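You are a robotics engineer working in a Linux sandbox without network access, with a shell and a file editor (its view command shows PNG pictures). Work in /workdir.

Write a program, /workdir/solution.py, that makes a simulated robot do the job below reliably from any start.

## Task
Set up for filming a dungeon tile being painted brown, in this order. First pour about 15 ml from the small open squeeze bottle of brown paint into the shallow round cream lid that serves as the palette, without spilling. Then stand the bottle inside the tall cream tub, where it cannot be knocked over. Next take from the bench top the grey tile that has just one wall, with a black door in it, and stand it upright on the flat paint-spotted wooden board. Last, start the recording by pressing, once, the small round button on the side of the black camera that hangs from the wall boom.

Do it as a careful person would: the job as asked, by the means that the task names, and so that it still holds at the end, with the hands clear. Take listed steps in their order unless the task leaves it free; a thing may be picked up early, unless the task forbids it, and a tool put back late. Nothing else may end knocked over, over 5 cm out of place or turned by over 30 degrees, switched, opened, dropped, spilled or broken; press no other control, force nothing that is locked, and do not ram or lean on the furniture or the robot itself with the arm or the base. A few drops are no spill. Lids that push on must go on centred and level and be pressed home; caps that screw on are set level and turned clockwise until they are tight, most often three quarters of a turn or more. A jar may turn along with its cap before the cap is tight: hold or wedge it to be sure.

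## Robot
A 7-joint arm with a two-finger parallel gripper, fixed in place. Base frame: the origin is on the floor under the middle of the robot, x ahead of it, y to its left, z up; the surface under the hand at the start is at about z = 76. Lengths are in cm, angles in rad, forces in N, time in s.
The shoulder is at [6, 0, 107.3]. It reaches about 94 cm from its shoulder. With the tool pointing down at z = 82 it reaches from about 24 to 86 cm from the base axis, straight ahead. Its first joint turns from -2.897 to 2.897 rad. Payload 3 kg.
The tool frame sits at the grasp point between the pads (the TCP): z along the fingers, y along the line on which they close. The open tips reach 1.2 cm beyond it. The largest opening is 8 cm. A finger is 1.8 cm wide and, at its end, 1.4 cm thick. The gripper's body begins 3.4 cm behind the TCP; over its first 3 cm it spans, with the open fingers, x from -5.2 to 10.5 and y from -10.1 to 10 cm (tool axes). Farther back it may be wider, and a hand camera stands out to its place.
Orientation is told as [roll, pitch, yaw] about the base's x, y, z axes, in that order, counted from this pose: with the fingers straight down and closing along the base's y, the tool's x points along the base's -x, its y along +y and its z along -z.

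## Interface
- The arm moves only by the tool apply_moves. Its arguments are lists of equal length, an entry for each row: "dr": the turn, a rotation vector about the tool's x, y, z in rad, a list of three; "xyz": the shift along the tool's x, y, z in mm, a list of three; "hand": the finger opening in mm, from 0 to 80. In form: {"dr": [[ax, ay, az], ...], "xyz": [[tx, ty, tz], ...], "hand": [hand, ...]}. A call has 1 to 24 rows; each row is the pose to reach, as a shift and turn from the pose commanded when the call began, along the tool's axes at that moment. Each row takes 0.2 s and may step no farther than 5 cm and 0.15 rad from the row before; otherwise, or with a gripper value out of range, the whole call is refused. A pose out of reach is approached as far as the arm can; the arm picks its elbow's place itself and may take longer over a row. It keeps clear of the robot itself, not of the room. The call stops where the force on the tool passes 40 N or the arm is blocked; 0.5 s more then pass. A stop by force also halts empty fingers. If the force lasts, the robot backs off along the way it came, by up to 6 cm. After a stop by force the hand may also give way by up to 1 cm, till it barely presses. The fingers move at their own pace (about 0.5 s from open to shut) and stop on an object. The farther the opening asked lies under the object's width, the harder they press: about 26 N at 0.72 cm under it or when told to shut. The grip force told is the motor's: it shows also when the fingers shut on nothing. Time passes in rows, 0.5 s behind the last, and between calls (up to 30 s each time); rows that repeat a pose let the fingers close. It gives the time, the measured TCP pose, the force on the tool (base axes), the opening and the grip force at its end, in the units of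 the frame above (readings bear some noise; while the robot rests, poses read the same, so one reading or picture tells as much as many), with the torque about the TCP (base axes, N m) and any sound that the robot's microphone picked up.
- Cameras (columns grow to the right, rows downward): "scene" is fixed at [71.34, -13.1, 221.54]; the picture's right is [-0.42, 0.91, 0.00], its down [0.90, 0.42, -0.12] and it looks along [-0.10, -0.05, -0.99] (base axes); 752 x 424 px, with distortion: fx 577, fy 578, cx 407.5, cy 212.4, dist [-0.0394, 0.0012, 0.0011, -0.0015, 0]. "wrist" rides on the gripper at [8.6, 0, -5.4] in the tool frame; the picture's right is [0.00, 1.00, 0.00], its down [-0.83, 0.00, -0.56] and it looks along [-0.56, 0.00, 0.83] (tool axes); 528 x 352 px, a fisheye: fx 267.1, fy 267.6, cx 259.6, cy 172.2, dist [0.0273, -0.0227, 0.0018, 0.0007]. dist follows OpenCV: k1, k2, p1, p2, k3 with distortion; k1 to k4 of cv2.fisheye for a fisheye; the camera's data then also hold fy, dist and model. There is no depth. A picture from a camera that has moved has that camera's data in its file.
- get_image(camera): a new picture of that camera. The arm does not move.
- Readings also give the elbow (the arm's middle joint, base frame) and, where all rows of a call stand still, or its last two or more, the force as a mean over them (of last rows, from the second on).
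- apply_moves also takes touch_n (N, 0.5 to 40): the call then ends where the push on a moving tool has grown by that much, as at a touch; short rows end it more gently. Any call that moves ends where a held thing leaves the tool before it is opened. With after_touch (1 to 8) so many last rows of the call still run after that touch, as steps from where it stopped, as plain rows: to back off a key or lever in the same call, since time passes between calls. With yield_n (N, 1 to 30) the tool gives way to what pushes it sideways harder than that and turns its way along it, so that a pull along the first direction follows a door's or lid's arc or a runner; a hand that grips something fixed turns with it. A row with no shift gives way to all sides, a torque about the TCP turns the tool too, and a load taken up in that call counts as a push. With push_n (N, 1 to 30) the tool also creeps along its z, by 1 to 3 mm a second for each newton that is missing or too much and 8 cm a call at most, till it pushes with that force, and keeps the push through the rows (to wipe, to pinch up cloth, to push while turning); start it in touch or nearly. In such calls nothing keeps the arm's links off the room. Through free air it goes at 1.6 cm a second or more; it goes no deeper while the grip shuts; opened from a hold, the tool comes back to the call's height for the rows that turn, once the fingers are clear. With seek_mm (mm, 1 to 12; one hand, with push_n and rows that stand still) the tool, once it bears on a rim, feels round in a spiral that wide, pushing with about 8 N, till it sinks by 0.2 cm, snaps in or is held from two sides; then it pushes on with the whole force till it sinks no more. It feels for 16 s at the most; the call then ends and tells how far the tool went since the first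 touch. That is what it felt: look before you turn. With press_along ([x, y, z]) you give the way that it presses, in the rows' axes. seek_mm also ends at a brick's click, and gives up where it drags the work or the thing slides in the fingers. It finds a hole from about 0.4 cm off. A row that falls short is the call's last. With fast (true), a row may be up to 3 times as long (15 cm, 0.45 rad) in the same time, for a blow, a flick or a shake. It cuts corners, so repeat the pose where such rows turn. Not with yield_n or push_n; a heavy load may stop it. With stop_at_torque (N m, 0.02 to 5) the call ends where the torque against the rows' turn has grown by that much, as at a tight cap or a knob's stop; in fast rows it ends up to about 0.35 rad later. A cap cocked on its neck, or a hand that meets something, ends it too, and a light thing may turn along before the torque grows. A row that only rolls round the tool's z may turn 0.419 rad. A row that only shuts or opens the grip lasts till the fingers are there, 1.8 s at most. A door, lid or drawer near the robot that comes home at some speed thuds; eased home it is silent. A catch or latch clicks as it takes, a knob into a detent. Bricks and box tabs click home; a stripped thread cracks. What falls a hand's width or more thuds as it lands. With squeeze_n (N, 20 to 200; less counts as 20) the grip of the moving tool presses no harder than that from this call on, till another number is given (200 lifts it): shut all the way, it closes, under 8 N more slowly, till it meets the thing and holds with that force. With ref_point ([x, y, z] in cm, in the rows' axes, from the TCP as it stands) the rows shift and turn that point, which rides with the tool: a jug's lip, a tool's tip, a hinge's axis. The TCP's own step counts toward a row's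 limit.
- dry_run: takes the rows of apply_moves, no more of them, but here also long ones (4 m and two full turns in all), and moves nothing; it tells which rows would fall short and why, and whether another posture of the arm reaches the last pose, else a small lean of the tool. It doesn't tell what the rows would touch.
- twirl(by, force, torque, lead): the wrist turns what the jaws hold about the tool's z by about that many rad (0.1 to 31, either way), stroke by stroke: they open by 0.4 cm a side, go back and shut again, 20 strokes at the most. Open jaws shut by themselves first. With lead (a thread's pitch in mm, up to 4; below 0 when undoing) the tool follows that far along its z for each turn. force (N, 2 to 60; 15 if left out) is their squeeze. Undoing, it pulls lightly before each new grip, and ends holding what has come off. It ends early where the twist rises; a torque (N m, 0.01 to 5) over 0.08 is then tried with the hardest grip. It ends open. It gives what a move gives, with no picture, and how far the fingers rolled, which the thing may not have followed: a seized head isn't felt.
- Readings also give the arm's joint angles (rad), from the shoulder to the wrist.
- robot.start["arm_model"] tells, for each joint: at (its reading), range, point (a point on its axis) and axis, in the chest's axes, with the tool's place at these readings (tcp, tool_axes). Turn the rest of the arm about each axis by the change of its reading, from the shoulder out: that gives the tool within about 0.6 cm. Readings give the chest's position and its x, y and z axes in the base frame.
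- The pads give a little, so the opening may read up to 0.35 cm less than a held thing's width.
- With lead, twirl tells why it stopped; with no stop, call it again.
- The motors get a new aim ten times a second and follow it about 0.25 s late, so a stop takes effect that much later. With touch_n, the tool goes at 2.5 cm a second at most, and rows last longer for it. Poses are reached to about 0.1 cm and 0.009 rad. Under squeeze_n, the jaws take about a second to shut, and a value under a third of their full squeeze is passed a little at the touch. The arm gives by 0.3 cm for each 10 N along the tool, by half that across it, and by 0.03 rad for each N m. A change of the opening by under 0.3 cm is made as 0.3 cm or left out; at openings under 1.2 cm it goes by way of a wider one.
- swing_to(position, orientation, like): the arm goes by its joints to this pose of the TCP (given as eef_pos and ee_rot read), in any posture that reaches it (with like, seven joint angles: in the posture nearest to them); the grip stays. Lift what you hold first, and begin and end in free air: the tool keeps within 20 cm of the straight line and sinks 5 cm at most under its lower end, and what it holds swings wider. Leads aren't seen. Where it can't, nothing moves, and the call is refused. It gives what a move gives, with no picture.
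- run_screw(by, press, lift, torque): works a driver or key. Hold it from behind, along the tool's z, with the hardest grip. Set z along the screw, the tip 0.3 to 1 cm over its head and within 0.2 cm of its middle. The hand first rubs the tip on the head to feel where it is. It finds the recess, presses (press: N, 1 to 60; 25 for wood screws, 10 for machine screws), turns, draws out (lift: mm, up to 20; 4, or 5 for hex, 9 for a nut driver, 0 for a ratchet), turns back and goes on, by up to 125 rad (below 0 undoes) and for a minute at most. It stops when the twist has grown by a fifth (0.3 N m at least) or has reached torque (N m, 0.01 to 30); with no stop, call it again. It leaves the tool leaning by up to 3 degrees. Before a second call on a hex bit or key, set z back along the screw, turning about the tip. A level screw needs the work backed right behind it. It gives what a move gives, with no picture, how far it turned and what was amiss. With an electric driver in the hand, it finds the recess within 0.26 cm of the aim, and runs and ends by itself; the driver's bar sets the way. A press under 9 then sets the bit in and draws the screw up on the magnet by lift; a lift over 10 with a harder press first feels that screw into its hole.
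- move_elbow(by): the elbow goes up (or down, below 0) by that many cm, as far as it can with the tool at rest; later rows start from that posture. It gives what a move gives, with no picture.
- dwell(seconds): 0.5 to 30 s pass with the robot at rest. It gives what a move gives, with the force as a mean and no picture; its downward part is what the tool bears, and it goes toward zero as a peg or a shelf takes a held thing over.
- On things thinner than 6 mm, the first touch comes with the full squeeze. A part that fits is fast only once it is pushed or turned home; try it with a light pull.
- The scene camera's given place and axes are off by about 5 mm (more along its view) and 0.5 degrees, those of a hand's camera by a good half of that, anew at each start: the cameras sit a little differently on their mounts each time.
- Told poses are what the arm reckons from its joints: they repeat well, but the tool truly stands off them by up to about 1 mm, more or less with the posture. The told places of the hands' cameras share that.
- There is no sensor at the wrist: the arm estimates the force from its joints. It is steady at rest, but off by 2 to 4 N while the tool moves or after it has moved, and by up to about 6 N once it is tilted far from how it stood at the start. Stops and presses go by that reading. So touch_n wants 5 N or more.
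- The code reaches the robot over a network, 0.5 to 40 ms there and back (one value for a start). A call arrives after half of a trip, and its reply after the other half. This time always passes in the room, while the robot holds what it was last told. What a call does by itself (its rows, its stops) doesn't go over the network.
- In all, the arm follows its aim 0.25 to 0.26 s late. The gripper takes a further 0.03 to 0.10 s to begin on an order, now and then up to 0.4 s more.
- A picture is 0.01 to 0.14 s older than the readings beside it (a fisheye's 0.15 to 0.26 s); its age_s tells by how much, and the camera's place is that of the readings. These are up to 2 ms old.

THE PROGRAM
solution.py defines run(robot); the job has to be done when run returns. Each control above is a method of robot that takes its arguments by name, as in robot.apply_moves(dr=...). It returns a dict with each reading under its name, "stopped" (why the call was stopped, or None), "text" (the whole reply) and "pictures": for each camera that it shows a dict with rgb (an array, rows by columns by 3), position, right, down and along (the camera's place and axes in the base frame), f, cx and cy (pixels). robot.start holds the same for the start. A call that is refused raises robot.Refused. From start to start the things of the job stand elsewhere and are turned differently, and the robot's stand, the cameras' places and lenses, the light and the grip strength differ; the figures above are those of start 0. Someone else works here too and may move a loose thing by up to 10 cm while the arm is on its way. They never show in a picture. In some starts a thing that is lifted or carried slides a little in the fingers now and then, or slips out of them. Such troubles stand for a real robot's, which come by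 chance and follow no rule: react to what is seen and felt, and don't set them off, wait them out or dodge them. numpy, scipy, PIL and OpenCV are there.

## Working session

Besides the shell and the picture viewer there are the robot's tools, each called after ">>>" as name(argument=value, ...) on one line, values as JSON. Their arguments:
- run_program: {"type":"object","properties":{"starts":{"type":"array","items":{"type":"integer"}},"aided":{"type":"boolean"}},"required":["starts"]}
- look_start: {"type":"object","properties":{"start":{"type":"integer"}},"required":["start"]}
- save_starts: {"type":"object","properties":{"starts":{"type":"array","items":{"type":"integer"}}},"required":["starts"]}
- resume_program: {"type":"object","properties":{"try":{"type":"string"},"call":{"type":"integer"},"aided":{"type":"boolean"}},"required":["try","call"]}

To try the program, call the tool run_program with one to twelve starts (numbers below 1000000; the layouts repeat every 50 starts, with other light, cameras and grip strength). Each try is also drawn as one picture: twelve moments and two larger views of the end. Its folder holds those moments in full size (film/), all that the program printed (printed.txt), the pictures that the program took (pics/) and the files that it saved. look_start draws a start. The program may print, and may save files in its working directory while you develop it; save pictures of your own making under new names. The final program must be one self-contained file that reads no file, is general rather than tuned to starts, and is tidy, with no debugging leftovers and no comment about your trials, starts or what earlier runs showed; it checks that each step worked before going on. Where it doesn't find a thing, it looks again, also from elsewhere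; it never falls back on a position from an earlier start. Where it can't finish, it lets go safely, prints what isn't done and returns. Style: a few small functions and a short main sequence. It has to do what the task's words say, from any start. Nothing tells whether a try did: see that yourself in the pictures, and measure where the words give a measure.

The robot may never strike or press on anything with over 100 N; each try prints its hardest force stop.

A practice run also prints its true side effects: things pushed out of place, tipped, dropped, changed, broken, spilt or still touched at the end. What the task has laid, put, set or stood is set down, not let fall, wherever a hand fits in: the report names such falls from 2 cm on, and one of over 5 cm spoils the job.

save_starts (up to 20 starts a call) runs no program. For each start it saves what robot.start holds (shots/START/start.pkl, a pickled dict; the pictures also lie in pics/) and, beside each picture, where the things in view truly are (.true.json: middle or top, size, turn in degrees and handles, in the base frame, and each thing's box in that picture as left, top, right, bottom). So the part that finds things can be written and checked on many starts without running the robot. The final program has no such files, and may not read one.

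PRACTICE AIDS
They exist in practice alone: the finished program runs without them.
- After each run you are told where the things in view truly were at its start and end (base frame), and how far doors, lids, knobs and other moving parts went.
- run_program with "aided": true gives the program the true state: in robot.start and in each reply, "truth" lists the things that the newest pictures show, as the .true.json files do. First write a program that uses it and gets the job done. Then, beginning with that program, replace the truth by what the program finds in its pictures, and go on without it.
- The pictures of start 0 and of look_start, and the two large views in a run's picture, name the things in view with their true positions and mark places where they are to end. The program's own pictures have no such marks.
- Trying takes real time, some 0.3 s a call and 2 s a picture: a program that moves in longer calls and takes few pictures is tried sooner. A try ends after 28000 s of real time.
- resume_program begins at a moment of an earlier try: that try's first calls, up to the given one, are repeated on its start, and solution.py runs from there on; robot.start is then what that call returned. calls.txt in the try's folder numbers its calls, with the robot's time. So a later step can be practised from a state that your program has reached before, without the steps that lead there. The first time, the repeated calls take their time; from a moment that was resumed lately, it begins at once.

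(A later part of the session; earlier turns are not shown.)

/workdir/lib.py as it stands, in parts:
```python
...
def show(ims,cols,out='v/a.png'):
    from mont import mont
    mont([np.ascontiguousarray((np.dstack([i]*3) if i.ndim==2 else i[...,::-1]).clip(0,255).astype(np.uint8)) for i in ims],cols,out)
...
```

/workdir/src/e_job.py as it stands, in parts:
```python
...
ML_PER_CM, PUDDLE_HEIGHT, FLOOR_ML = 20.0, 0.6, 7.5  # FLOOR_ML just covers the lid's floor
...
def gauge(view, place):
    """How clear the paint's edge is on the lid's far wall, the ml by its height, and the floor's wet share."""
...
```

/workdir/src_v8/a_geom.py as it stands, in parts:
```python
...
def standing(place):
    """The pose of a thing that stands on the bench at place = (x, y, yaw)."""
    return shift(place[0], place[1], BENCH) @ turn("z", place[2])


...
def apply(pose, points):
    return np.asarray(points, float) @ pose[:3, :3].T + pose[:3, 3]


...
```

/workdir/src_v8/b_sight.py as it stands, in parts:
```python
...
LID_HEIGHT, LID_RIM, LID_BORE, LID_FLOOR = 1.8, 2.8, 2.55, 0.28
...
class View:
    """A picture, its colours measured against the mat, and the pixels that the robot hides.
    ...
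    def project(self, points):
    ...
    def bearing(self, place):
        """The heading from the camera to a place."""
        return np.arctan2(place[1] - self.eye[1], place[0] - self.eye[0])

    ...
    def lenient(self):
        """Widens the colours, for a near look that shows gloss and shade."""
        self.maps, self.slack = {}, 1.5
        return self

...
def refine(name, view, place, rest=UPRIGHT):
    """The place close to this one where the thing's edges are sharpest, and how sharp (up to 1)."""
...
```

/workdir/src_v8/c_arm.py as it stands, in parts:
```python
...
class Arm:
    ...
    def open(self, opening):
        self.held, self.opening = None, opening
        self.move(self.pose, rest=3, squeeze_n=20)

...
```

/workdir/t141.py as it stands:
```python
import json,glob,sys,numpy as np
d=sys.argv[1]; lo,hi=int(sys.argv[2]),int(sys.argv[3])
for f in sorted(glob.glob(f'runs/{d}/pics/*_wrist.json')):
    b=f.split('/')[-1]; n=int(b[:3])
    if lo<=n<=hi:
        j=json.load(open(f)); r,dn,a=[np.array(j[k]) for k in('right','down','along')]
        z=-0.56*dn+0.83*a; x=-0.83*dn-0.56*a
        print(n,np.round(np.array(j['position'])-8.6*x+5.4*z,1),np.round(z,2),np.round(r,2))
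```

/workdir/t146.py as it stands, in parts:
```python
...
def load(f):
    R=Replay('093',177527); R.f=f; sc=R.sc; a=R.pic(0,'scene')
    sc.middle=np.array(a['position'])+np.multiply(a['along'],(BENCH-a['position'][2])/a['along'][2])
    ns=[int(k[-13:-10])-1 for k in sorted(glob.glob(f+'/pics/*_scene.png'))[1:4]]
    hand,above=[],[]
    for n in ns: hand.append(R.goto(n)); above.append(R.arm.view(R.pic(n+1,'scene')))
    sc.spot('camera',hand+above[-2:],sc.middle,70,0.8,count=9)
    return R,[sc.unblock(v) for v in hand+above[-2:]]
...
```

>>> run_program(starts=[351836,984405,203011,3322,210094,334229,385735,825296,818064,140013,753728,48325])

```text
start 351836: the program ran to its end; ended at 253 s after 130 calls; force stops 0; side effects: none; picture: runs/098_start351836/film.png
truly, at the start (base frame, cm): earth stone paint bottle middle [58.6, 30.6, 81.1], turned 136.0 degrees; palette lid middle [43.7, 16.5, 76.9], turned 93.0 degrees; cream mixing tub middle [77.1, 52.0, 80.0], turned 36.0 degrees; single doorway tile middle [35.1, 37.3, 78.9], turned 92.0 degrees; drying board middle [51.4, 4.7, 76.3], turned -140.0 degrees; overhead camera middle [62.7, 14.6, 102.7], turned to -35.0 degrees (shut -35.0, open 35.0)
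truly, at the end (base frame, cm): earth stone paint bottle middle [77.2, 52.2, 81.5], turned -135.0 degrees; palette lid middle [43.7, 16.5, 76.9], turned 93.0 degrees; cream mixing tub middle [77.1, 52.0, 80.0], turned 36.0 degrees; single doorway tile middle [52.1, 5.3, 79.5], turned 40.0 degrees; drying board middle [51.4, 4.7, 76.3], turned -140.0 degrees; overhead camera middle [62.7, 14.6, 102.7], turned to -33.7 degrees (shut -35.0, open 35.0)
truly, parts that move: overhead camera turns from -35 (shut) to 35 (open) degrees: -35 at the start, -35 to -33.7 on the way, -33.7 at the end; overhead camera record key slides from 0 (shut) to 2 (open) mm: -0 at the start, -0 to 1.4 on the way, -0 at the end; camera boom turns from -12 (shut) to 75 (open) degrees: -12 at the start, -12 to -12 on the way, -12 at the end; centre unit first drawer slides from 0 (shut) to 110 (open) mm: -0 at the start, -0 to -0 on the way, -0 at the end; centre unit second drawer slides from 0 (shut) to 110 (open) mm: 0 at the start, 0 to 0 on the way, 0 at the end
The lid holds 13 ml, or a little more.

start 984405: the program ran to its end; ended at 244 s after 121 calls; force stops 0; side effects: none; picture: runs/098_start984405/film.png
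truly, at the start (base frame, cm): earth stone paint bottle middle [41.6, 67.0, 81.1], turned -133.0 degrees; palette lid middle [45.5, 24.1, 76.9], turned 4.0 degrees; cream mixing tub middle [58.2, 69.9, 80.0], turned -120.0 degrees; single doorway tile middle [33.6, 75.3, 78.9], turned 110.0 degrees; drying board middle [31.6, 36.4, 76.3], turned -98.0 degrees; overhead camera record key middle [47.6, 32.0, 103.5], slid to -0.0 (shut 0.0, open 0.2); overhead camera middle [48.5, 28.7, 102.7], turned to -35.0 degrees (shut -35.0, open 35.0); camera boom middle [69.2, 46.8, 142.0], turned to -12.0 degrees (shut -12.0, open 75.0)
truly, at the end (base frame, cm): earth stone paint bottle middle [58.3, 69.8, 81.5], turned -105.0 degrees; palette lid middle [45.5, 24.1, 76.9], turned 4.0 degrees; cream mixing tub middle [58.2, 69.9, 80.0], turned -120.0 degrees; single doorway tile middle [31.9, 36.5, 79.5], turned 112.0 degrees; drying board middle [31.6, 36.4, 76.3], turned -98.0 degrees; overhead camera record key middle [47.6, 32.0, 103.5], slid to -0.0 (shut 0.0, open 0.2); overhead camera middle [48.5, 28.7, 102.7], turned to -34.9 degrees (shut -35.0, open 35.0)
truly, parts that move: overhead camera record key slides from 0 (shut) to 2 (open) mm: -0 at the start, -0 to 1.3 on the way, -0 at the end; overhead camera turns from -35 (shut) to 35 (open) degrees: -35 at the start, -35 to -34.9 on the way, -34.9 at the end; camera boom turns from -12 (shut) to 75 (open) degrees: -12 at the start, -12 to -12 on the way, -12 at the end
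The lid holds 15 ml, or a little more.

start 203011: the program ran to its end; ended at 247 s after 121 calls; force stops 0; side effects: none; picture: runs/098_start203011/film.png
truly, at the start (base frame, cm): earth stone paint bottle middle [58.0, 19.3, 81.1], turned -11.0 degrees; palette lid middle [60.7, 7.7, 76.9], turned -58.0 degrees; cream mixing tub middle [73.3, 55.8, 80.0], turned 47.0 degrees; single doorway tile middle [53.4, 56.6, 78.9], turned 4.0 degrees; drying board middle [59.6, 35.6, 76.3], turned -89.0 degrees; overhead camera middle [62.7, 14.6, 102.7], turned to -35.0 degrees (shut -35.0, open 35.0)
truly, at the end (base frame, cm): earth stone paint bottle middle [73.2, 55.5, 81.5], turned 90.0 degrees; palette lid middle [60.7, 7.7, 76.9], turned -58.0 degrees; cream mixing tub middle [73.3, 55.8, 80.0], turned 47.0 degrees; single doorway tile middle [59.6, 35.7, 79.5], turned -14.0 degrees; drying board middle [59.6, 35.6, 76.3], turned -89.0 degrees; overhead camera record key middle [61.8, 17.8, 103.5], slid to -0.0 (shut 0.0, open 0.2); overhead camera middle [62.7, 14.6, 102.7], turned to -34.9 degrees (shut -35.0, open 35.0)
truly, parts that move: overhead camera turns from -35 (shut) to 35 (open) degrees: -35 at the start, -35 to -34.9 on the way, -34.9 at the end; overhead camera record key slides from 0 (shut) to 2 (open) mm: -0 at the start, -0 to 1.4 on the way, -0 at the end; tripod camera shutter key slides from 0 (shut) to 2 (open) mm: -0 at the start, -0 to -0 on the way, -0 at the end
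The lid holds 17 ml, or a little more.

start 3322: the program ran to its end; ended at 284 s after 142 calls; force stops 0; side effects: none; picture: runs/098_start3322/film.png
truly, at the start (base frame, cm): earth stone paint bottle middle [47.8, 42.0, 81.1], turned 128.0 degrees; palette lid middle [57.1, 17.1, 76.9], turned 48.0 degrees; cream mixing tub middle [68.8, 61.8, 80.0], turned -33.0 degrees; single doorway tile middle [24.4, 43.6, 78.9], turned 154.0 degrees; drying board middle [32.5, 20.9, 76.3], turned 120.0 degrees; overhead camera middle [55.6, 21.7, 102.7], turned to -35.0 degrees (shut -35.0, open 35.0)
truly, at the end (base frame, cm): earth stone paint bottle middle [68.8, 61.7, 81.5], turned 114.0 degrees; palette lid middle [57.1, 17.1, 76.9], turned 48.0 degrees; cream mixing tub middle [68.8, 61.8, 80.0], turned -33.0 degrees; single doorway tile middle [32.3, 20.9, 79.5], turned -30.0 degrees; drying board middle [32.5, 20.9, 76.3], turned 120.0 degrees; overhead camera middle [55.6, 21.7, 102.7], turned to -34.1 degrees (shut -35.0, open 35.0)
truly, parts that move: overhead camera turns from -35 (shut) to 35 (open) degrees: -35 at the start, -35 to -34.1 on the way, -34.1 at the end; overhead camera record key slides from 0 (shut) to 2 (open) mm: -0 at the start, -0 to 1.2 on the way, -0 at the end; tripod camera shutter key slides from 0 (shut) to 2 (open) mm: -0 at the start, -0 to -0 on the way, -0 at the end; tripod camera record key slides from 0 (shut) to 2 (open) mm: -0 at the start, -0 to -0 on the way, -0 at the end; centre unit first drawer slides from 0 (shut) to 110 (open) mm: -0 at the start, -0 to -0 on the way, -0 at the end; centre unit second drawer slides from 0 (shut) to 110 (open) mm: 0 at the start, 0 to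 0 on the way, 0 at the end
The lid holds 14 ml, or a little more.

start 210094: the program ran to its end; ended at 247 s after 125 calls; force stops 0; side effects: none; picture: runs/098_start210094/film.png
truly, at the start (base frame, cm): earth stone paint bottle middle [58.2, 31.0, 81.1], turned -145.0 degrees; palette lid middle [73.0, 9.4, 76.9], turned -103.0 degrees; cream mixing tub middle [71.8, 46.7, 80.0], turned 53.0 degrees; single doorway tile middle [45.5, 48.3, 78.9], turned 62.0 degrees; drying board middle [58.8, 15.6, 76.3], turned -156.0 degrees; overhead camera middle [76.8, 7.5, 102.7], turned to -35.0 degrees (shut -35.0, open 35.0)
truly, at the end (base frame, cm): earth stone paint bottle middle [71.6, 46.6, 81.5], turned -179.0 degrees; palette lid middle [73.0, 9.4, 76.9], turned -103.0 degrees; cream mixing tub middle [71.8, 46.7, 80.0], turned 53.0 degrees; single doorway tile middle [59.0, 15.4, 79.5], turned 23.0 degrees; drying board middle [58.8, 15.6, 76.3], turned -156.0 degrees; overhead camera middle [76.8, 7.5, 102.7], turned to -34.9 degrees (shut -35.0, open 35.0)
truly, parts that move: overhead camera turns from -35 (shut) to 35 (open) degrees: -35 at the start, -35 to -34.9 on the way, -34.9 at the end; tripod camera shutter key slides from 0 (shut) to 2 (open) mm: -0 at the start, -0 to -0 on the way, -0 at the end; tripod camera record key slides from 0 (shut) to 2 (open) mm: -0 at the start, -0 to -0 on the way, -0 at the end; camera boom turns from -12 (shut) to 75 (open) degrees: -12 at the start, -12 to -12 on the way, -12 at the end; mixer power key slides from 0 (shut) to 2 (open) mm: -0 at the start, -0 to -0 on the way, -0 at the end; overhead camera record key slides from 0 (shut) to 2 (open) mm: -0 at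 the start, -0 to 1.3 on the way, -0 at the end
The lid holds 17 ml, or a little more.

start 334229: the program ran to its end; ended at 222 s after 112 calls; force stops 0; side effects: none; picture: runs/098_start334229/film.png
truly, at the start (base frame, cm): earth stone paint bottle middle [69.5, -22.5, 81.1], turned 143.0 degrees; palette lid middle [64.1, -46.3, 76.9], turned 4.0 degrees; cream mixing tub middle [80.0, -28.5, 80.0], turned -113.0 degrees; single doorway tile middle [52.8, -37.3, 78.9], turned -41.0 degrees; drying board middle [47.6, -21.9, 76.3], turned 162.0 degrees; overhead camera middle [59.6, -49.0, 102.7], turned to -35.0 degrees (shut -35.0, open 35.0)
truly, at the end (base frame, cm): earth stone paint bottle middle [79.7, -28.5, 81.5], turned 98.0 degrees; palette lid middle [64.1, -46.3, 76.9], turned 4.0 degrees; cream mixing tub middle [80.0, -28.5, 80.0], turned -113.0 degrees; single doorway tile middle [47.4, -22.0, 79.5], turned -33.0 degrees; drying board middle [47.6, -21.9, 76.3], turned 162.0 degrees
truly, parts that move: overhead camera turns from -35 (shut) to 35 (open) degrees: -35 at the start, -35 to -34.7 on the way, -34.7 at the end; overhead camera record key slides from 0 (shut) to 2 (open) mm: -0 at the start, -0 to 1.3 on the way, -0 at the end
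The lid holds 16 ml, or a little more.

start 385735: the program ran to its end; ended at 262 s after 134 calls; force stops 0; side effects: none; picture: runs/098_start385735/film.png
truly, at the start (base frame, cm): earth stone paint bottle middle [18.0, -76.1, 81.1], turned -109.0 degrees; palette lid middle [5.3, -75.4, 76.9], turned -34.0 degrees; cream mixing tub middle [33.0, -59.8, 80.0], turned 67.0 degrees; single doorway tile middle [23.8, -55.1, 78.9], turned 113.0 degrees; drying board middle [-1.0, -64.7, 76.3], turned 62.0 degrees; overhead camera record key middle [10.8, -75.9, 103.5], slid to -0.0 (shut 0.0, open 0.2); overhead camera middle [7.5, -76.8, 102.7], turned to -35.0 degrees (shut -35.0, open 35.0)
truly, at the end (base frame, cm): earth stone paint bottle middle [32.9, -59.6, 81.5], turned -94.0 degrees; palette lid middle [5.3, -75.4, 76.9], turned -34.0 degrees; cream mixing tub middle [33.0, -59.8, 80.0], turned 67.0 degrees; single doorway tile middle [-0.9, -64.7, 79.5], turned 107.0 degrees; drying board middle [-1.1, -64.7, 76.3], turned 62.0 degrees
truly, parts that move: overhead camera record key slides from 0 (shut) to 2 (open) mm: -0 at the start, -0 to 1.2 on the way, -0 at the end; overhead camera turns from -35 (shut) to 35 (open) degrees: -35 at the start, -35 to -34.4 on the way, -34.4 at the end; camera boom turns from -12 (shut) to 75 (open) degrees: -12 at the start, -12 to -12 on the way, -12 at the end; tripod camera shutter key slides from 0 (shut) to 2 (open) mm: -0 at the start, -0 to -0 on the way, -0 at the end; tripod camera record key slides from 0 (shut) to 2 (open) mm: -0 at the start, -0 to -0 on the way, -0 at the end
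The lid holds 16 ml, or a little more.

start 825296: the program ran to its end; ended at 494 s after 248 calls; force stops 0; side effects: none; picture: runs/098_start825296/film.png
truly, at the start (base frame, cm): earth stone paint bottle middle [55.5, 11.4, 81.1], turned -127.0 degrees; palette lid middle [86.4, -3.7, 76.9], turned 33.0 degrees; cream mixing tub middle [72.6, 25.1, 80.0], turned 138.0 degrees; single doorway tile middle [61.7, 60.9, 78.9], turned -117.0 degrees; drying board middle [54.0, 40.1, 76.3], turned -17.0 degrees; overhead camera middle [64.6, 6.0, 102.7], turned to -35.0 degrees (shut -35.0, open 35.0)
truly, at the end (base frame, cm): earth stone paint bottle middle [72.4, 24.9, 81.5], turned 128.0 degrees; palette lid middle [86.4, -3.7, 76.9], turned 33.0 degrees; cream mixing tub middle [72.6, 25.1, 80.0], turned 138.0 degrees; single doorway tile middle [53.5, 40.2, 79.5], turned -62.0 degrees; drying board middle [54.0, 40.1, 76.3], turned -17.0 degrees; overhead camera middle [64.6, 6.0, 102.7], turned to -34.9 degrees (shut -35.0, open 35.0)
truly, parts that move: overhead camera turns from -35 (shut) to 35 (open) degrees: -35 at the start, -35 to -34.9 on the way, -34.9 at the end; spare toggle switch turns from -20 (shut) to 20 (open) degrees: -20 at the start, -20 to -20 on the way, -20 at the end; camera boom turns from -12 (shut) to 75 (open) degrees: -12 at the start, -12 to -12 on the way, -12 at the end; centre unit fourth drawer slides from 0 (shut) to 110 (open) mm: 0 at the start, 0 to 0 on the way, 0 at the end; centre unit fifth drawer slides from 0 (shut) to 110 (open) mm: 0 at the start, 0 to 0 on the way, 0 at the end; centre unit third drawer slides from 0 (shut) to 110 (open) mm: 0 at the start, 0 to 0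 on the way, 0 at the end; centre unit second drawer slides from 0 (shut) to 110 (open) mm: 0 at the start, 0 to 0 on the way, 0 at the end; near unit fifth drawer slides from 0 (shut) to 110 (open) mm: 0 at the start, 0 to 0 on the way, 0 at the end
The lid holds 14 ml, or a little more.

start 818064: the program ran to its end; ended at 229 s after 117 calls; force stops 0; side effects: none; picture: runs/098_start818064/film.png
truly, at the start (base frame, cm): earth stone paint bottle middle [40.4, 61.0, 81.1], turned 172.0 degrees; palette lid middle [49.1, 54.1, 76.9], turned -105.0 degrees; cream mixing tub middle [43.4, 76.0, 80.0], turned 52.0 degrees; single doorway tile middle [3.8, 55.0, 78.9], turned -108.0 degrees; drying board middle [27.0, 42.6, 76.3], turned -13.0 degrees
truly, at the end (base frame, cm): earth stone paint bottle middle [43.2, 76.0, 81.5], turned 142.0 degrees; palette lid middle [49.1, 54.1, 76.9], turned -105.0 degrees; cream mixing tub middle [43.4, 76.0, 80.0], turned 52.0 degrees; single doorway tile middle [26.7, 42.7, 79.5], turned -148.0 degrees; drying board middle [27.0, 42.6, 76.3], turned -13.0 degrees; overhead camera middle [54.0, 54.6, 102.7], turned to -34.6 degrees (shut -35.0, open 35.0)
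truly, parts that move: overhead camera turns from -35 (shut) to 35 (open) degrees: -35 at the start, -35 to -34.6 on the way, -34.6 at the end; tripod camera shutter key slides from 0 (shut) to 2 (open) mm: -0 at the start, -0 to -0 on the way, -0 at the end; overhead camera record key slides from 0 (shut) to 2 (open) mm: -0 at the start, -0 to 1.3 on the way, -0 at the end
The lid holds 13 ml, or a little more.

start 140013: the program ran to its end; ended at 259 s after 130 calls; force stops 0; side effects: none; picture: runs/098_start140013/film.png
truly, at the start (base frame, cm): earth stone paint bottle middle [81.9, 26.5, 81.1], turned 33.0 degrees; palette lid middle [68.7, 1.7, 76.9], turned 30.0 degrees; cream mixing tub middle [68.1, 43.5, 80.0], turned -55.0 degrees; single doorway tile middle [48.4, 42.1, 78.9], turned -132.0 degrees; drying board middle [52.1, 17.1, 76.3], turned 128.0 degrees; grey floor tile middle [34.6, 54.5, 76.4], turned -40.0 degrees
truly, at the end (base frame, cm): earth stone paint bottle middle [68.3, 43.6, 81.5], turned -177.0 degrees; palette lid middle [68.7, 1.7, 76.9], turned 30.0 degrees; cream mixing tub middle [68.1, 43.5, 80.0], turned -55.0 degrees; single doorway tile middle [52.0, 17.2, 79.5], turned -158.0 degrees; drying board middle [52.1, 17.1, 76.3], turned 128.0 degrees; overhead camera middle [73.3, 4.0, 102.7], turned to -34.3 degrees (shut -35.0, open 35.0)
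truly, parts that move: overhead camera turns from -35 (shut) to 35 (open) degrees: -35 at the start, -35 to -34.3 on the way, -34.3 at the end; camera boom turns from -12 (shut) to 75 (open) degrees: -12 at the start, -12 to -12 on the way, -12 at the end; tripod camera shutter key slides from 0 (shut) to 2 (open) mm: -0 at the start, -0 to -0 on the way, -0 at the end; tripod camera record key slides from 0 (shut) to 2 (open) mm: -0 at the start, -0 to -0 on the way, -0 at the end; overhead camera record key slides from 0 (shut) to 2 (open) mm: -0 at the start, -0 to 1.3 on the way, -0 at the end
The lid holds 12 ml, or a little more.

start 753728: the program ran to its end; ended at 260 s after 124 calls; force stops 0; side effects: none; picture: runs/098_start753728/film.png
truly, at the start (base frame, cm): earth stone paint bottle middle [84.1, 30.6, 81.1], turned 178.0 degrees; palette lid middle [65.5, 3.7, 76.9], turned -158.0 degrees; cream mixing tub middle [85.0, 42.0, 80.0], turned 83.0 degrees; single doorway tile middle [46.5, 27.7, 78.9], turned 45.0 degrees; drying board middle [59.1, 17.4, 76.3], turned 144.0 degrees; overhead camera middle [73.3, 4.0, 102.7], turned to -35.0 degrees (shut -35.0, open 35.0)
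truly, at the end (base frame, cm): earth stone paint bottle middle [84.8, 41.9, 81.5], turned -167.0 degrees; palette lid middle [65.5, 3.7, 76.9], turned -158.0 degrees; cream mixing tub middle [85.0, 42.0, 80.0], turned 83.0 degrees; single doorway tile middle [59.1, 17.3, 79.5], turned 25.0 degrees; drying board middle [59.1, 17.4, 76.3], turned 144.0 degrees; overhead camera middle [73.3, 4.0, 102.7], turned to -34.6 degrees (shut -35.0, open 35.0)
truly, parts that move: overhead camera turns from -35 (shut) to 35 (open) degrees: -35 at the start, -35 to -34.6 on the way, -34.6 at the end; camera boom turns from -12 (shut) to 75 (open) degrees: -12 at the start, -12 to -12 on the way, -12 at the end; centre unit first drawer slides from 0 (shut) to 110 (open) mm: -0 at the start, -0 to -0 on the way, -0 at the end; overhead camera record key slides from 0 (shut) to 2 (open) mm: -0 at the start, -0 to 1.4 on the way, -0 at the end
The lid holds 15 ml, or a little more.

start 48325: the program ran to its end; ended at 349 s after 177 calls; force stops 0; side effects: none; picture: runs/098_start48325/film.png
truly, at the start (base frame, cm): earth stone paint bottle middle [18.3, 69.9, 81.1], turned 106.0 degrees; palette lid middle [50.1, 44.3, 76.9], turned -28.0 degrees; cream mixing tub middle [30.7, 85.1, 80.0], turned 131.0 degrees; single doorway tile middle [23.4, 42.1, 78.9], turned 28.0 degrees; drying board middle [42.0, 58.0, 76.3], turned 88.0 degrees; overhead camera middle [49.0, 49.6, 102.7], turned to -35.0 degrees (shut -35.0, open 35.0)
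truly, at the end (base frame, cm): earth stone paint bottle middle [30.5, 85.1, 81.5], turned 92.0 degrees; palette lid middle [50.1, 44.3, 76.9], turned -28.0 degrees; cream mixing tub middle [30.7, 85.1, 80.0], turned 131.0 degrees; single doorway tile middle [42.1, 58.3, 79.5], turned 103.0 degrees; drying board middle [42.0, 58.0, 76.3], turned 88.0 degrees; overhead camera middle [49.0, 49.6, 102.7], turned to -34.8 degrees (shut -35.0, open 35.0)
truly, parts that move: overhead camera turns from -35 (shut) to 35 (open) degrees: -35 at the start, -35 to -34.8 on the way, -34.8 at the end; centre unit first drawer slides from 0 (shut) to 110 (open) mm: -0 at the start, -0 to -0 on the way, -0 at the end; camera boom turns from -12 (shut) to 75 (open) degrees: -12 at the start, -12 to -12 on the way, -12 at the end; overhead camera record key slides from 0 (shut) to 2 (open) mm: -0 at the start, -0 to 1.5 on the way, -0 at the end
The lid holds 13 ml, or a little more.
```

```bash
cd /workdir; export OMP_NUM_THREADS=1 OPENBLAS_NUM_THREADS=1; cat t140.py; python3 t140.py 098 "{351836:(43.7,16.5),984405:(45.5,24.1),203011:(60.7,7.7),3322:(57.1,17.1),210094:(73.0,9.4),334229:(64.1,-46.3),385735:(5.3,-75.4),825296:(86.4,-3.7),818064:(49.1,54.1),140013:(68.7,1.7),753728:(65.5,3.7),48325:(50.1,44.3)}"
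```

```text
# best near view of each final filling with 10/15/20 ml marks
from lib import *
LID=eval(sys.argv[2]); ims=[]
for s,xy in LID.items():
    f=f'runs/{sys.argv[1]}_start{s}'; cool=[]; rows=[]
    for k in sorted(glob.glob(f+'/pics/*_wrist.png')):
        v=View(dict(json.load(open(k[:-3]+'json')),rgb=cv2.imread(k)[...,::-1]),cool)
        c=np.array([*xy,77]); d=np.linalg.norm(c-v.eye); u,w=v.project(c)
        if d>31 or not(40<u<488 and 30<w<320) or (c-v.eye)@v.axes[2]<0: continue
        p,q=refine('lid',copy(v).lenient(),np.array([*xy,0.]))
        if q<0.6 or np.linalg.norm(p[:2]-xy)>1.6: continue
        clear,ml,wet=gauge(v,p)
        if wet>0.5: rows.append((int(k[-13:-10]),clear,ml,v,p,d))
    print(s,' '.join(f'{k}:{ml:.1f}/{c*100:.0f}' for k,c,ml,*_ in rows[-6:]))
    n,clear,ml,v,p,d=([r for r in rows[-2:] if r[1]>0.5] or rows)[-1]
    lid=standing([*p[:2],v.bearing(p)])
    h=int(267*4.0/d); u,w=v.project(np.array([*p[:2],77.])); 
    S=340; M=np.array([[S/(2*h),0,S/2-u*S/(2*h)],[0,S/(2*h),S/2-w*S/(2*h)]])
    im=cv2.warpAffine(np.ascontiguousarray(v.rgb.astype(np.uint8)),M,(S,S),flags=cv2.INTER_CUBIC)
    a=np.linspace(-0.9,0.9,7)
    for mlv,col in ((10,(0,255,255)),(15,(0,255,0)),(20,(255,0,0))):
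        P=apply(lid,np.c_[LID_BORE*np.cos(a),LID_BORE*np.sin(a),np.full(len(a),LID_FLOOR+mlv/ML_PER_CM)])
        for q_ in P:
            x,y=M@np.r_[v.project(q_),1]; cv2.circle(im,(int(round(x)),int(round(y))),1,col,-1)
    cv2.putText(im,f'{s} #{n} {ml:.1f}',(4,14),0,0.5,(255,255,0)); ims.append(im)
show(ims,4)
351836 80:9.8/49 90:8.2/45 97:13.0/62 129:10.7/51 137:6.5/37 138:6.7/38
984405 58:9.6/64 62:9.4/59 78:15.0/52 84:14.8/67 138:7.8/43
203011 61:10.7/60 64:10.8/61 67:5.8/0 79:17.3/58
3322 61:9.6/69 65:9.6/69 80:10.4/63 85:10.4/61 100:13.7/58
210094 82:11.9/41 94:16.5/58 124:17.3/54
334229 57:9.1/63 61:9.0/63 78:15.6/60 103:16.1/53
385735 64:7.2/59 79:12.3/45 89:9.9/35 100:15.5/62 141:16.8/50 142:16.7/51
825296 136:8.2/49 148:9.3/39 167:3.8/53 181:23.9/37 186:15.3/51 190:23.2/39
818064 84:12.9/64
140013 86:12.3/54 92:22.5/34 130:14.0/54
753728 73:8.8/60 77:8.9/60 92:14.3/61 123:15.4/59 131:12.5/50 132:12.6/49
48325 105:11.2/42 112:23.5/35 197:8.9/42
```

View /workdir/v/a.png

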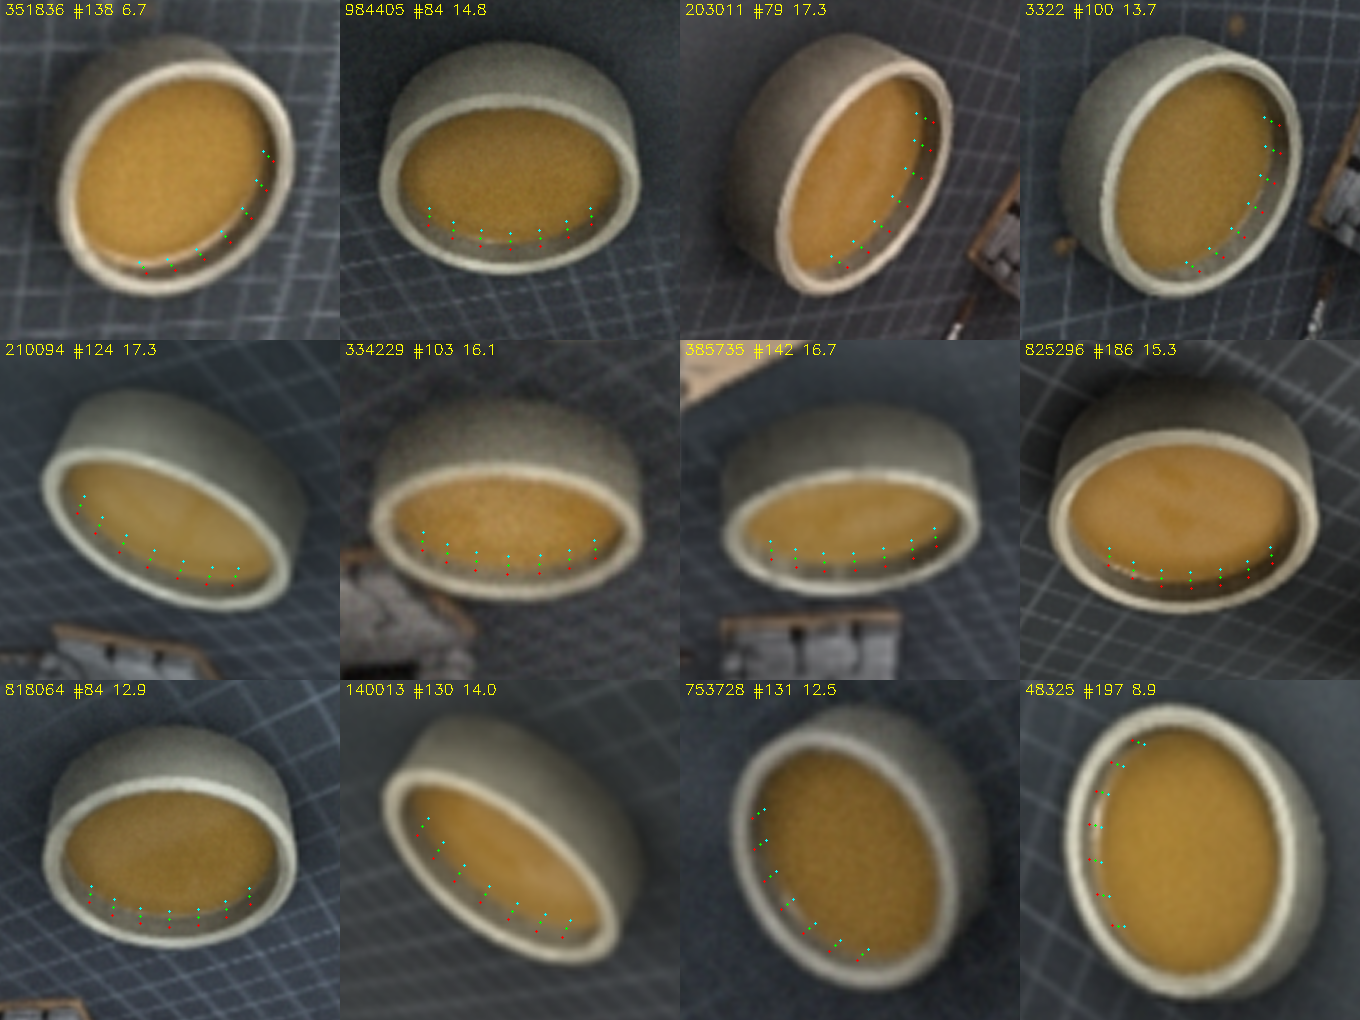

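```bash
cd /workdir; export OMP_NUM_THREADS=1 OPENBLAS_NUM_THREADS=1; cat > t148.py <<'E'
from lib import *
ims=[]
for s,xy in {48325:(50.1,44.3),351836:(43.7,16.5)}.items():
    f=f'runs/098_start{s}'; cool=[]
    for k in sorted(glob.glob(f+'/pics/*_wrist.png')):
        v=View(dict(json.load(open(k[:-3]+'json')),rgb=cv2.imread(k)[...,::-1]),cool)
        c=np.array([*xy,77]); d=np.linalg.norm(c-v.eye); u,w=v.project(c)
        if d>36 or not(40<u<488 and 30<w<320) or (c-v.eye)@v.axes[2]<0: continue
        p,q=refine('lid',copy(v).lenient(),np.array([*xy,0.]))
        if q<0.4 or np.linalg.norm(p[:2]-xy)>1.6: continue
        clear,ml,wet=gauge(v,p)
        if wet<0.3: continue
        lid=standing([*p[:2],v.bearing(p)])
        h=int(267*4.0/d); u,w=v.project(np.array([*p[:2],77.]))
        S=300; M=np.array([[S/(2*h),0,S/2-u*S/(2*h)],[0,S/(2*h),S/2-w*S/(2*h)]])
        im=cv2.warpAffine(np.ascontiguousarray(v.rgb.astype(np.uint8)),M,(S,S),flags=cv2.INTER_CUBIC)
        a=np.linspace(-0.9,0.9,5)
        for mlv,col in ((10,(0,255,255)),(15,(0,255,0)),(20,(255,0,0))):
            for q_ in apply(lid,np.c_[LID_BORE*np.cos(a),LID_BORE*np.sin(a),np.full(len(a),LID_FLOOR+mlv/ML_PER_CM)]):
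                x,y=M@np.r_[v.project(q_),1]; cv2.circle(im,(int(round(x)),int(round(y))),1,col,-1)
        cv2.putText(im,f'{s} #{k[-13:-10]} {ml:.1f}/{clear*100:.0f}',(4,14),0,0.5,(255,255,0)); ims.append(im)
show(ims,5)
E
python3 t148.py; python3 t141.py 098_start48325 30 140
```

```text
30 [18.2 70.3 83.6] [-0.36  0.63 -0.69] [-0.87 -0.5  -0.  ]
44 [53.9 33.2 88.2] [ 0.15  0.16 -0.98] [0.29 0.94 0.2 ]
47 [48.6 45.4 81.4] [-0.35  0.45 -0.82] [0.43 0.86 0.29]
51 [48.6 45.3 80.9] [-0.43  0.51 -0.74] [0.47 0.83 0.3 ]
54 [48.6 45.3 80.9] [-0.43  0.51 -0.74] [0.47 0.83 0.3 ]
60 [54.2 33.1 88.3] [ 0.18  0.15 -0.97] [0.29 0.94 0.2 ]
64 [54.2 33.1 88.3] [ 0.19  0.15 -0.97] [0.29 0.94 0.2 ]
66 [48.6 45.4 81.5] [-0.34  0.45 -0.82] [0.43 0.85 0.29]
70 [48.5 45.3 80.9] [-0.45  0.52 -0.73] [0.47 0.83 0.3 ]
73 [48.5 45.3 80.9] [-0.45  0.52 -0.73] [0.47 0.83 0.3 ]
79 [54.2 33.2 88.3] [ 0.19  0.15 -0.97] [0.29 0.94 0.2 ]
83 [54.3 33.1 88.3] [ 0.18  0.15 -0.97] [0.29 0.94 0.2 ]
85 [48.5 45.3 81.4] [-0.35  0.45 -0.82] [0.43 0.86 0.29]
89 [48.5 45.3 80.9] [-0.46  0.52 -0.72] [0.48 0.83 0.29]
91 [48.5 45.3 80.9] [-0.46  0.52 -0.72] [0.48 0.83 0.29]
97 [54.2 33.1 88.2] [ 0.19  0.15 -0.97] [0.29 0.94 0.2 ]
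105 [55.5 46.1 86.8] [-0.    0.42 -0.91] [-0.74 -0.61 -0.28]
112 [59.3 51.4 92.7] [-0.3   0.29 -0.91] [-0.09 -0.96 -0.28]
124 [32.  79.8 94.3] [-0.19  0.71 -0.68] [-0.96 -0.26  0.  ]
126 [30.7 85.2 94.3] [-0.18  0.7  -0.69] [-0.97 -0.26 -0.  ]
135 [31.8 80.5 94.8] [-0.18  0.7  -0.69] [-0.97 -0.26 -0.  ]
```

View /workdir/v/a.png

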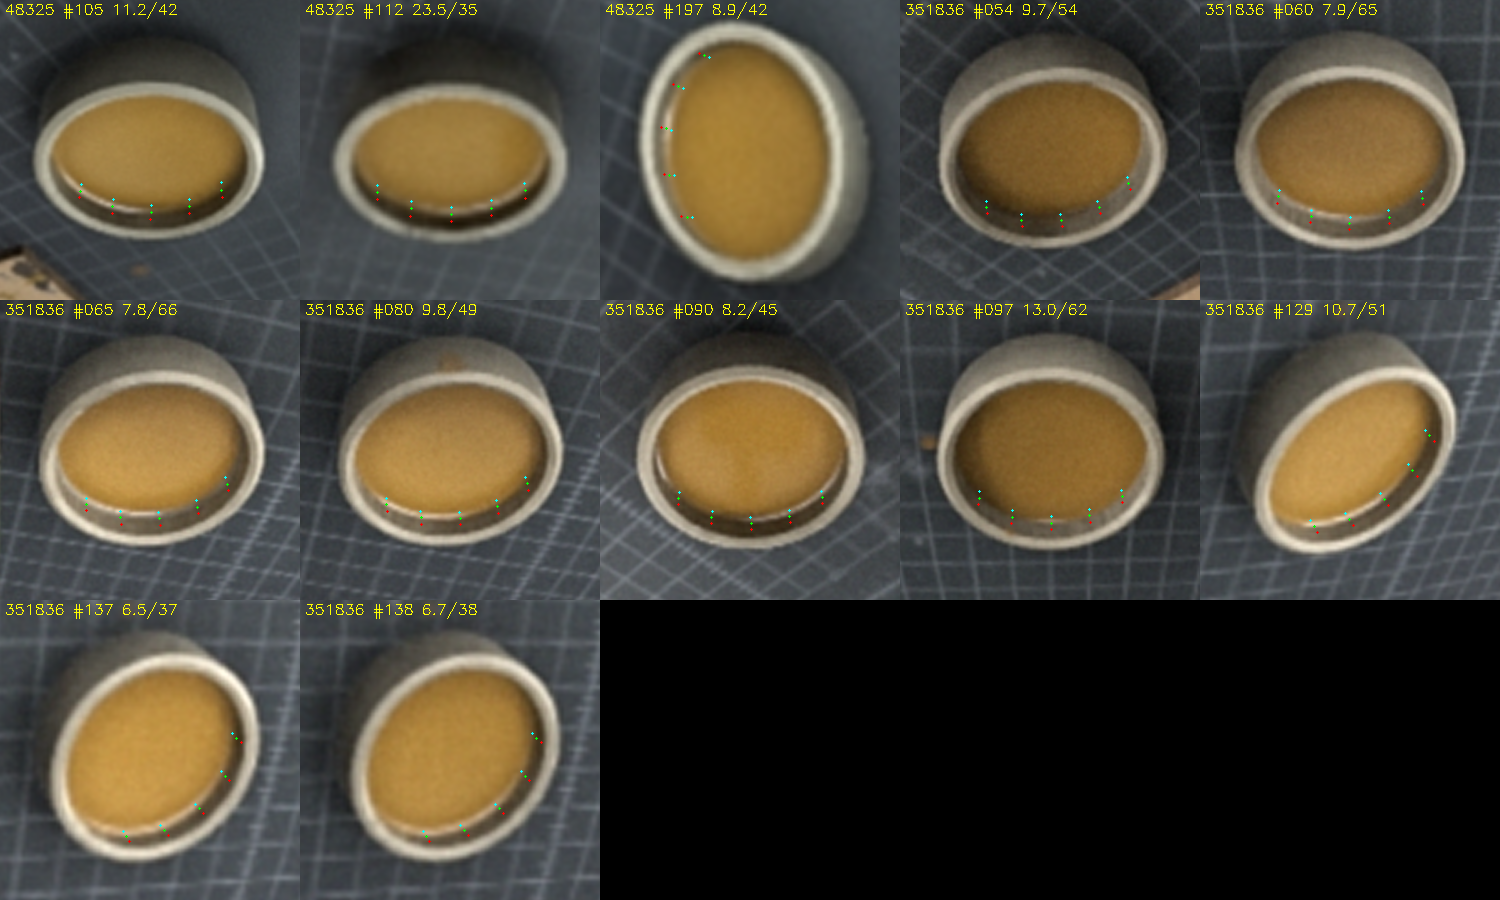

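View /workdir/runs/098_start825296/film.png

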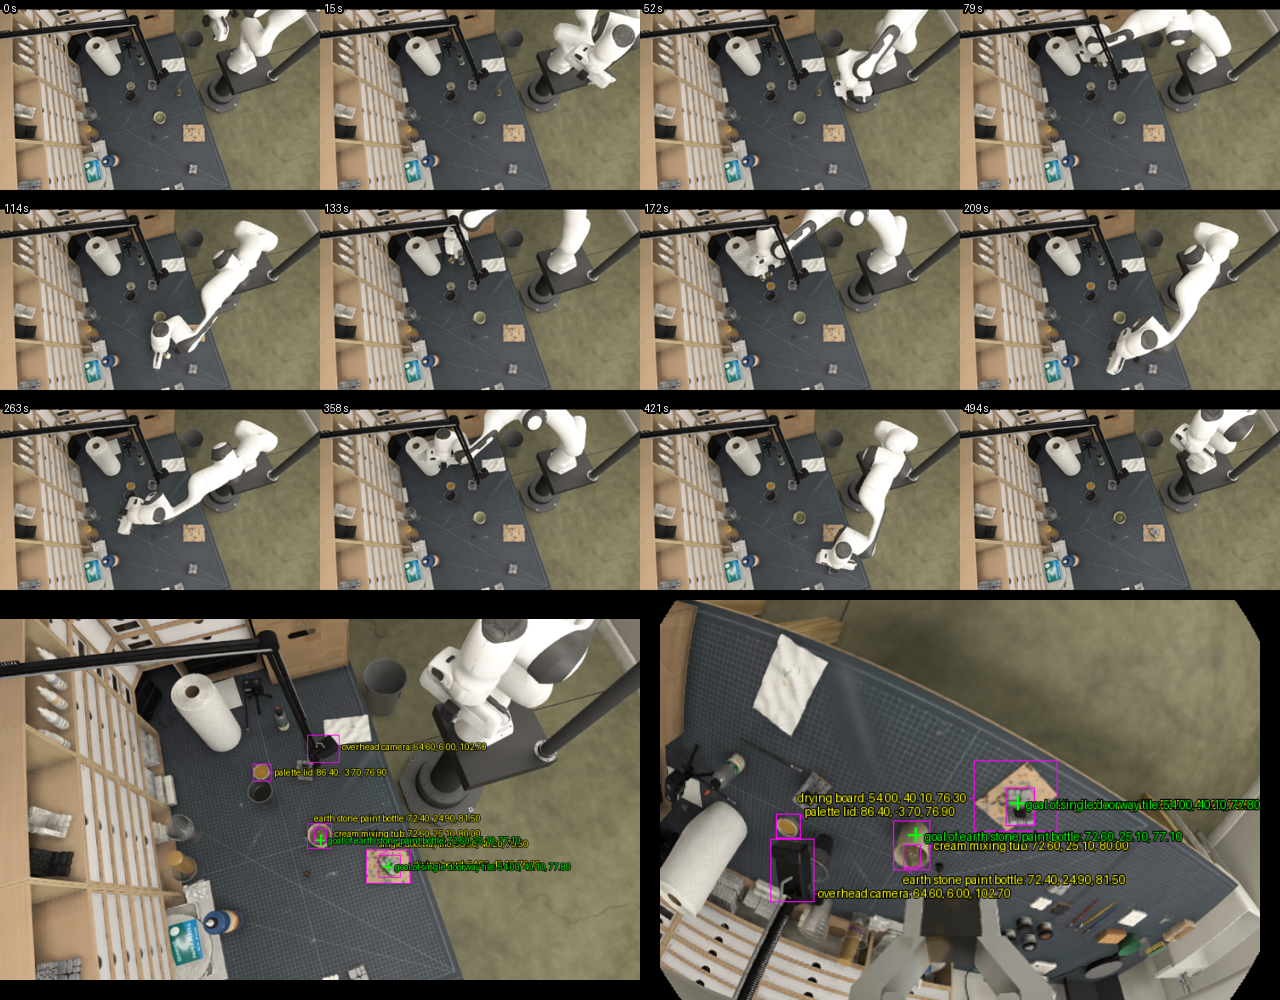

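```bash
cd /workdir; cmp solution.py final_v6.py && cmp solution.py runs/098_start48325/solution.py && echo "same as tested"; grep -nE "brief|note\(|open\(['\"]|pickle|truth|last_plan|imwrite|sleep|TODO" solution.py; grep -n "print(" solution.py; grep -niE "#.*(start [0-9]|trial|run [0-9]|earlier)" solution.py; sed -n 1,30p solution.py; python3 -m pyflakes solution.py 2>&1 | head
```

```text
same as tested
1045:            print(f"Trying again, as {trouble}.")
1150:            print(f"The lid holds {amount:.0f} ml, or a little more.")
1305:            print("At the button:", trouble)
1347:            print(f"Stopped, as {trouble}. Not done:", "; ".join(task for task, _ in STEPS[number:]))
1352:        print("The arm stays where it is, as", trouble)
119:# Each thing is a list of convex parts (colours, points); later parts hide earlier ones.
"""Pour paint into the palette lid, stand the bottle in the tub, put the doorway
tile on the board and press the record button of the hanging camera.

Lengths are in cm, angles in rad; poses are 4 x 4 matrices in the base frame."""
from copy import copy
from itertools import product

import cv2
import numpy as np
from scipy.ndimage import binary_erosion, gaussian_filter1d
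from scipy.optimize import minimize
from scipy.spatial import cKDTree
from scipy.spatial.transform import Rotation

BENCH = 76.0
DEG = np.pi / 180
DOWN = np.diag([-1.0, 1.0, -1.0, 1.0])
UPRIGHT = np.eye(4)
HEADINGS = np.arange(0, 360, 15) * DEG
RANDOM = np.random.default_rng(0)


class Trouble(Exception):
    """A step can't be done."""


# ---------------------------------------------------------------- geometry

def shift(x=0.0, y=0.0, z=0.0):
    pose = np.eye(4)
python3.13: No module named pyflakes
```

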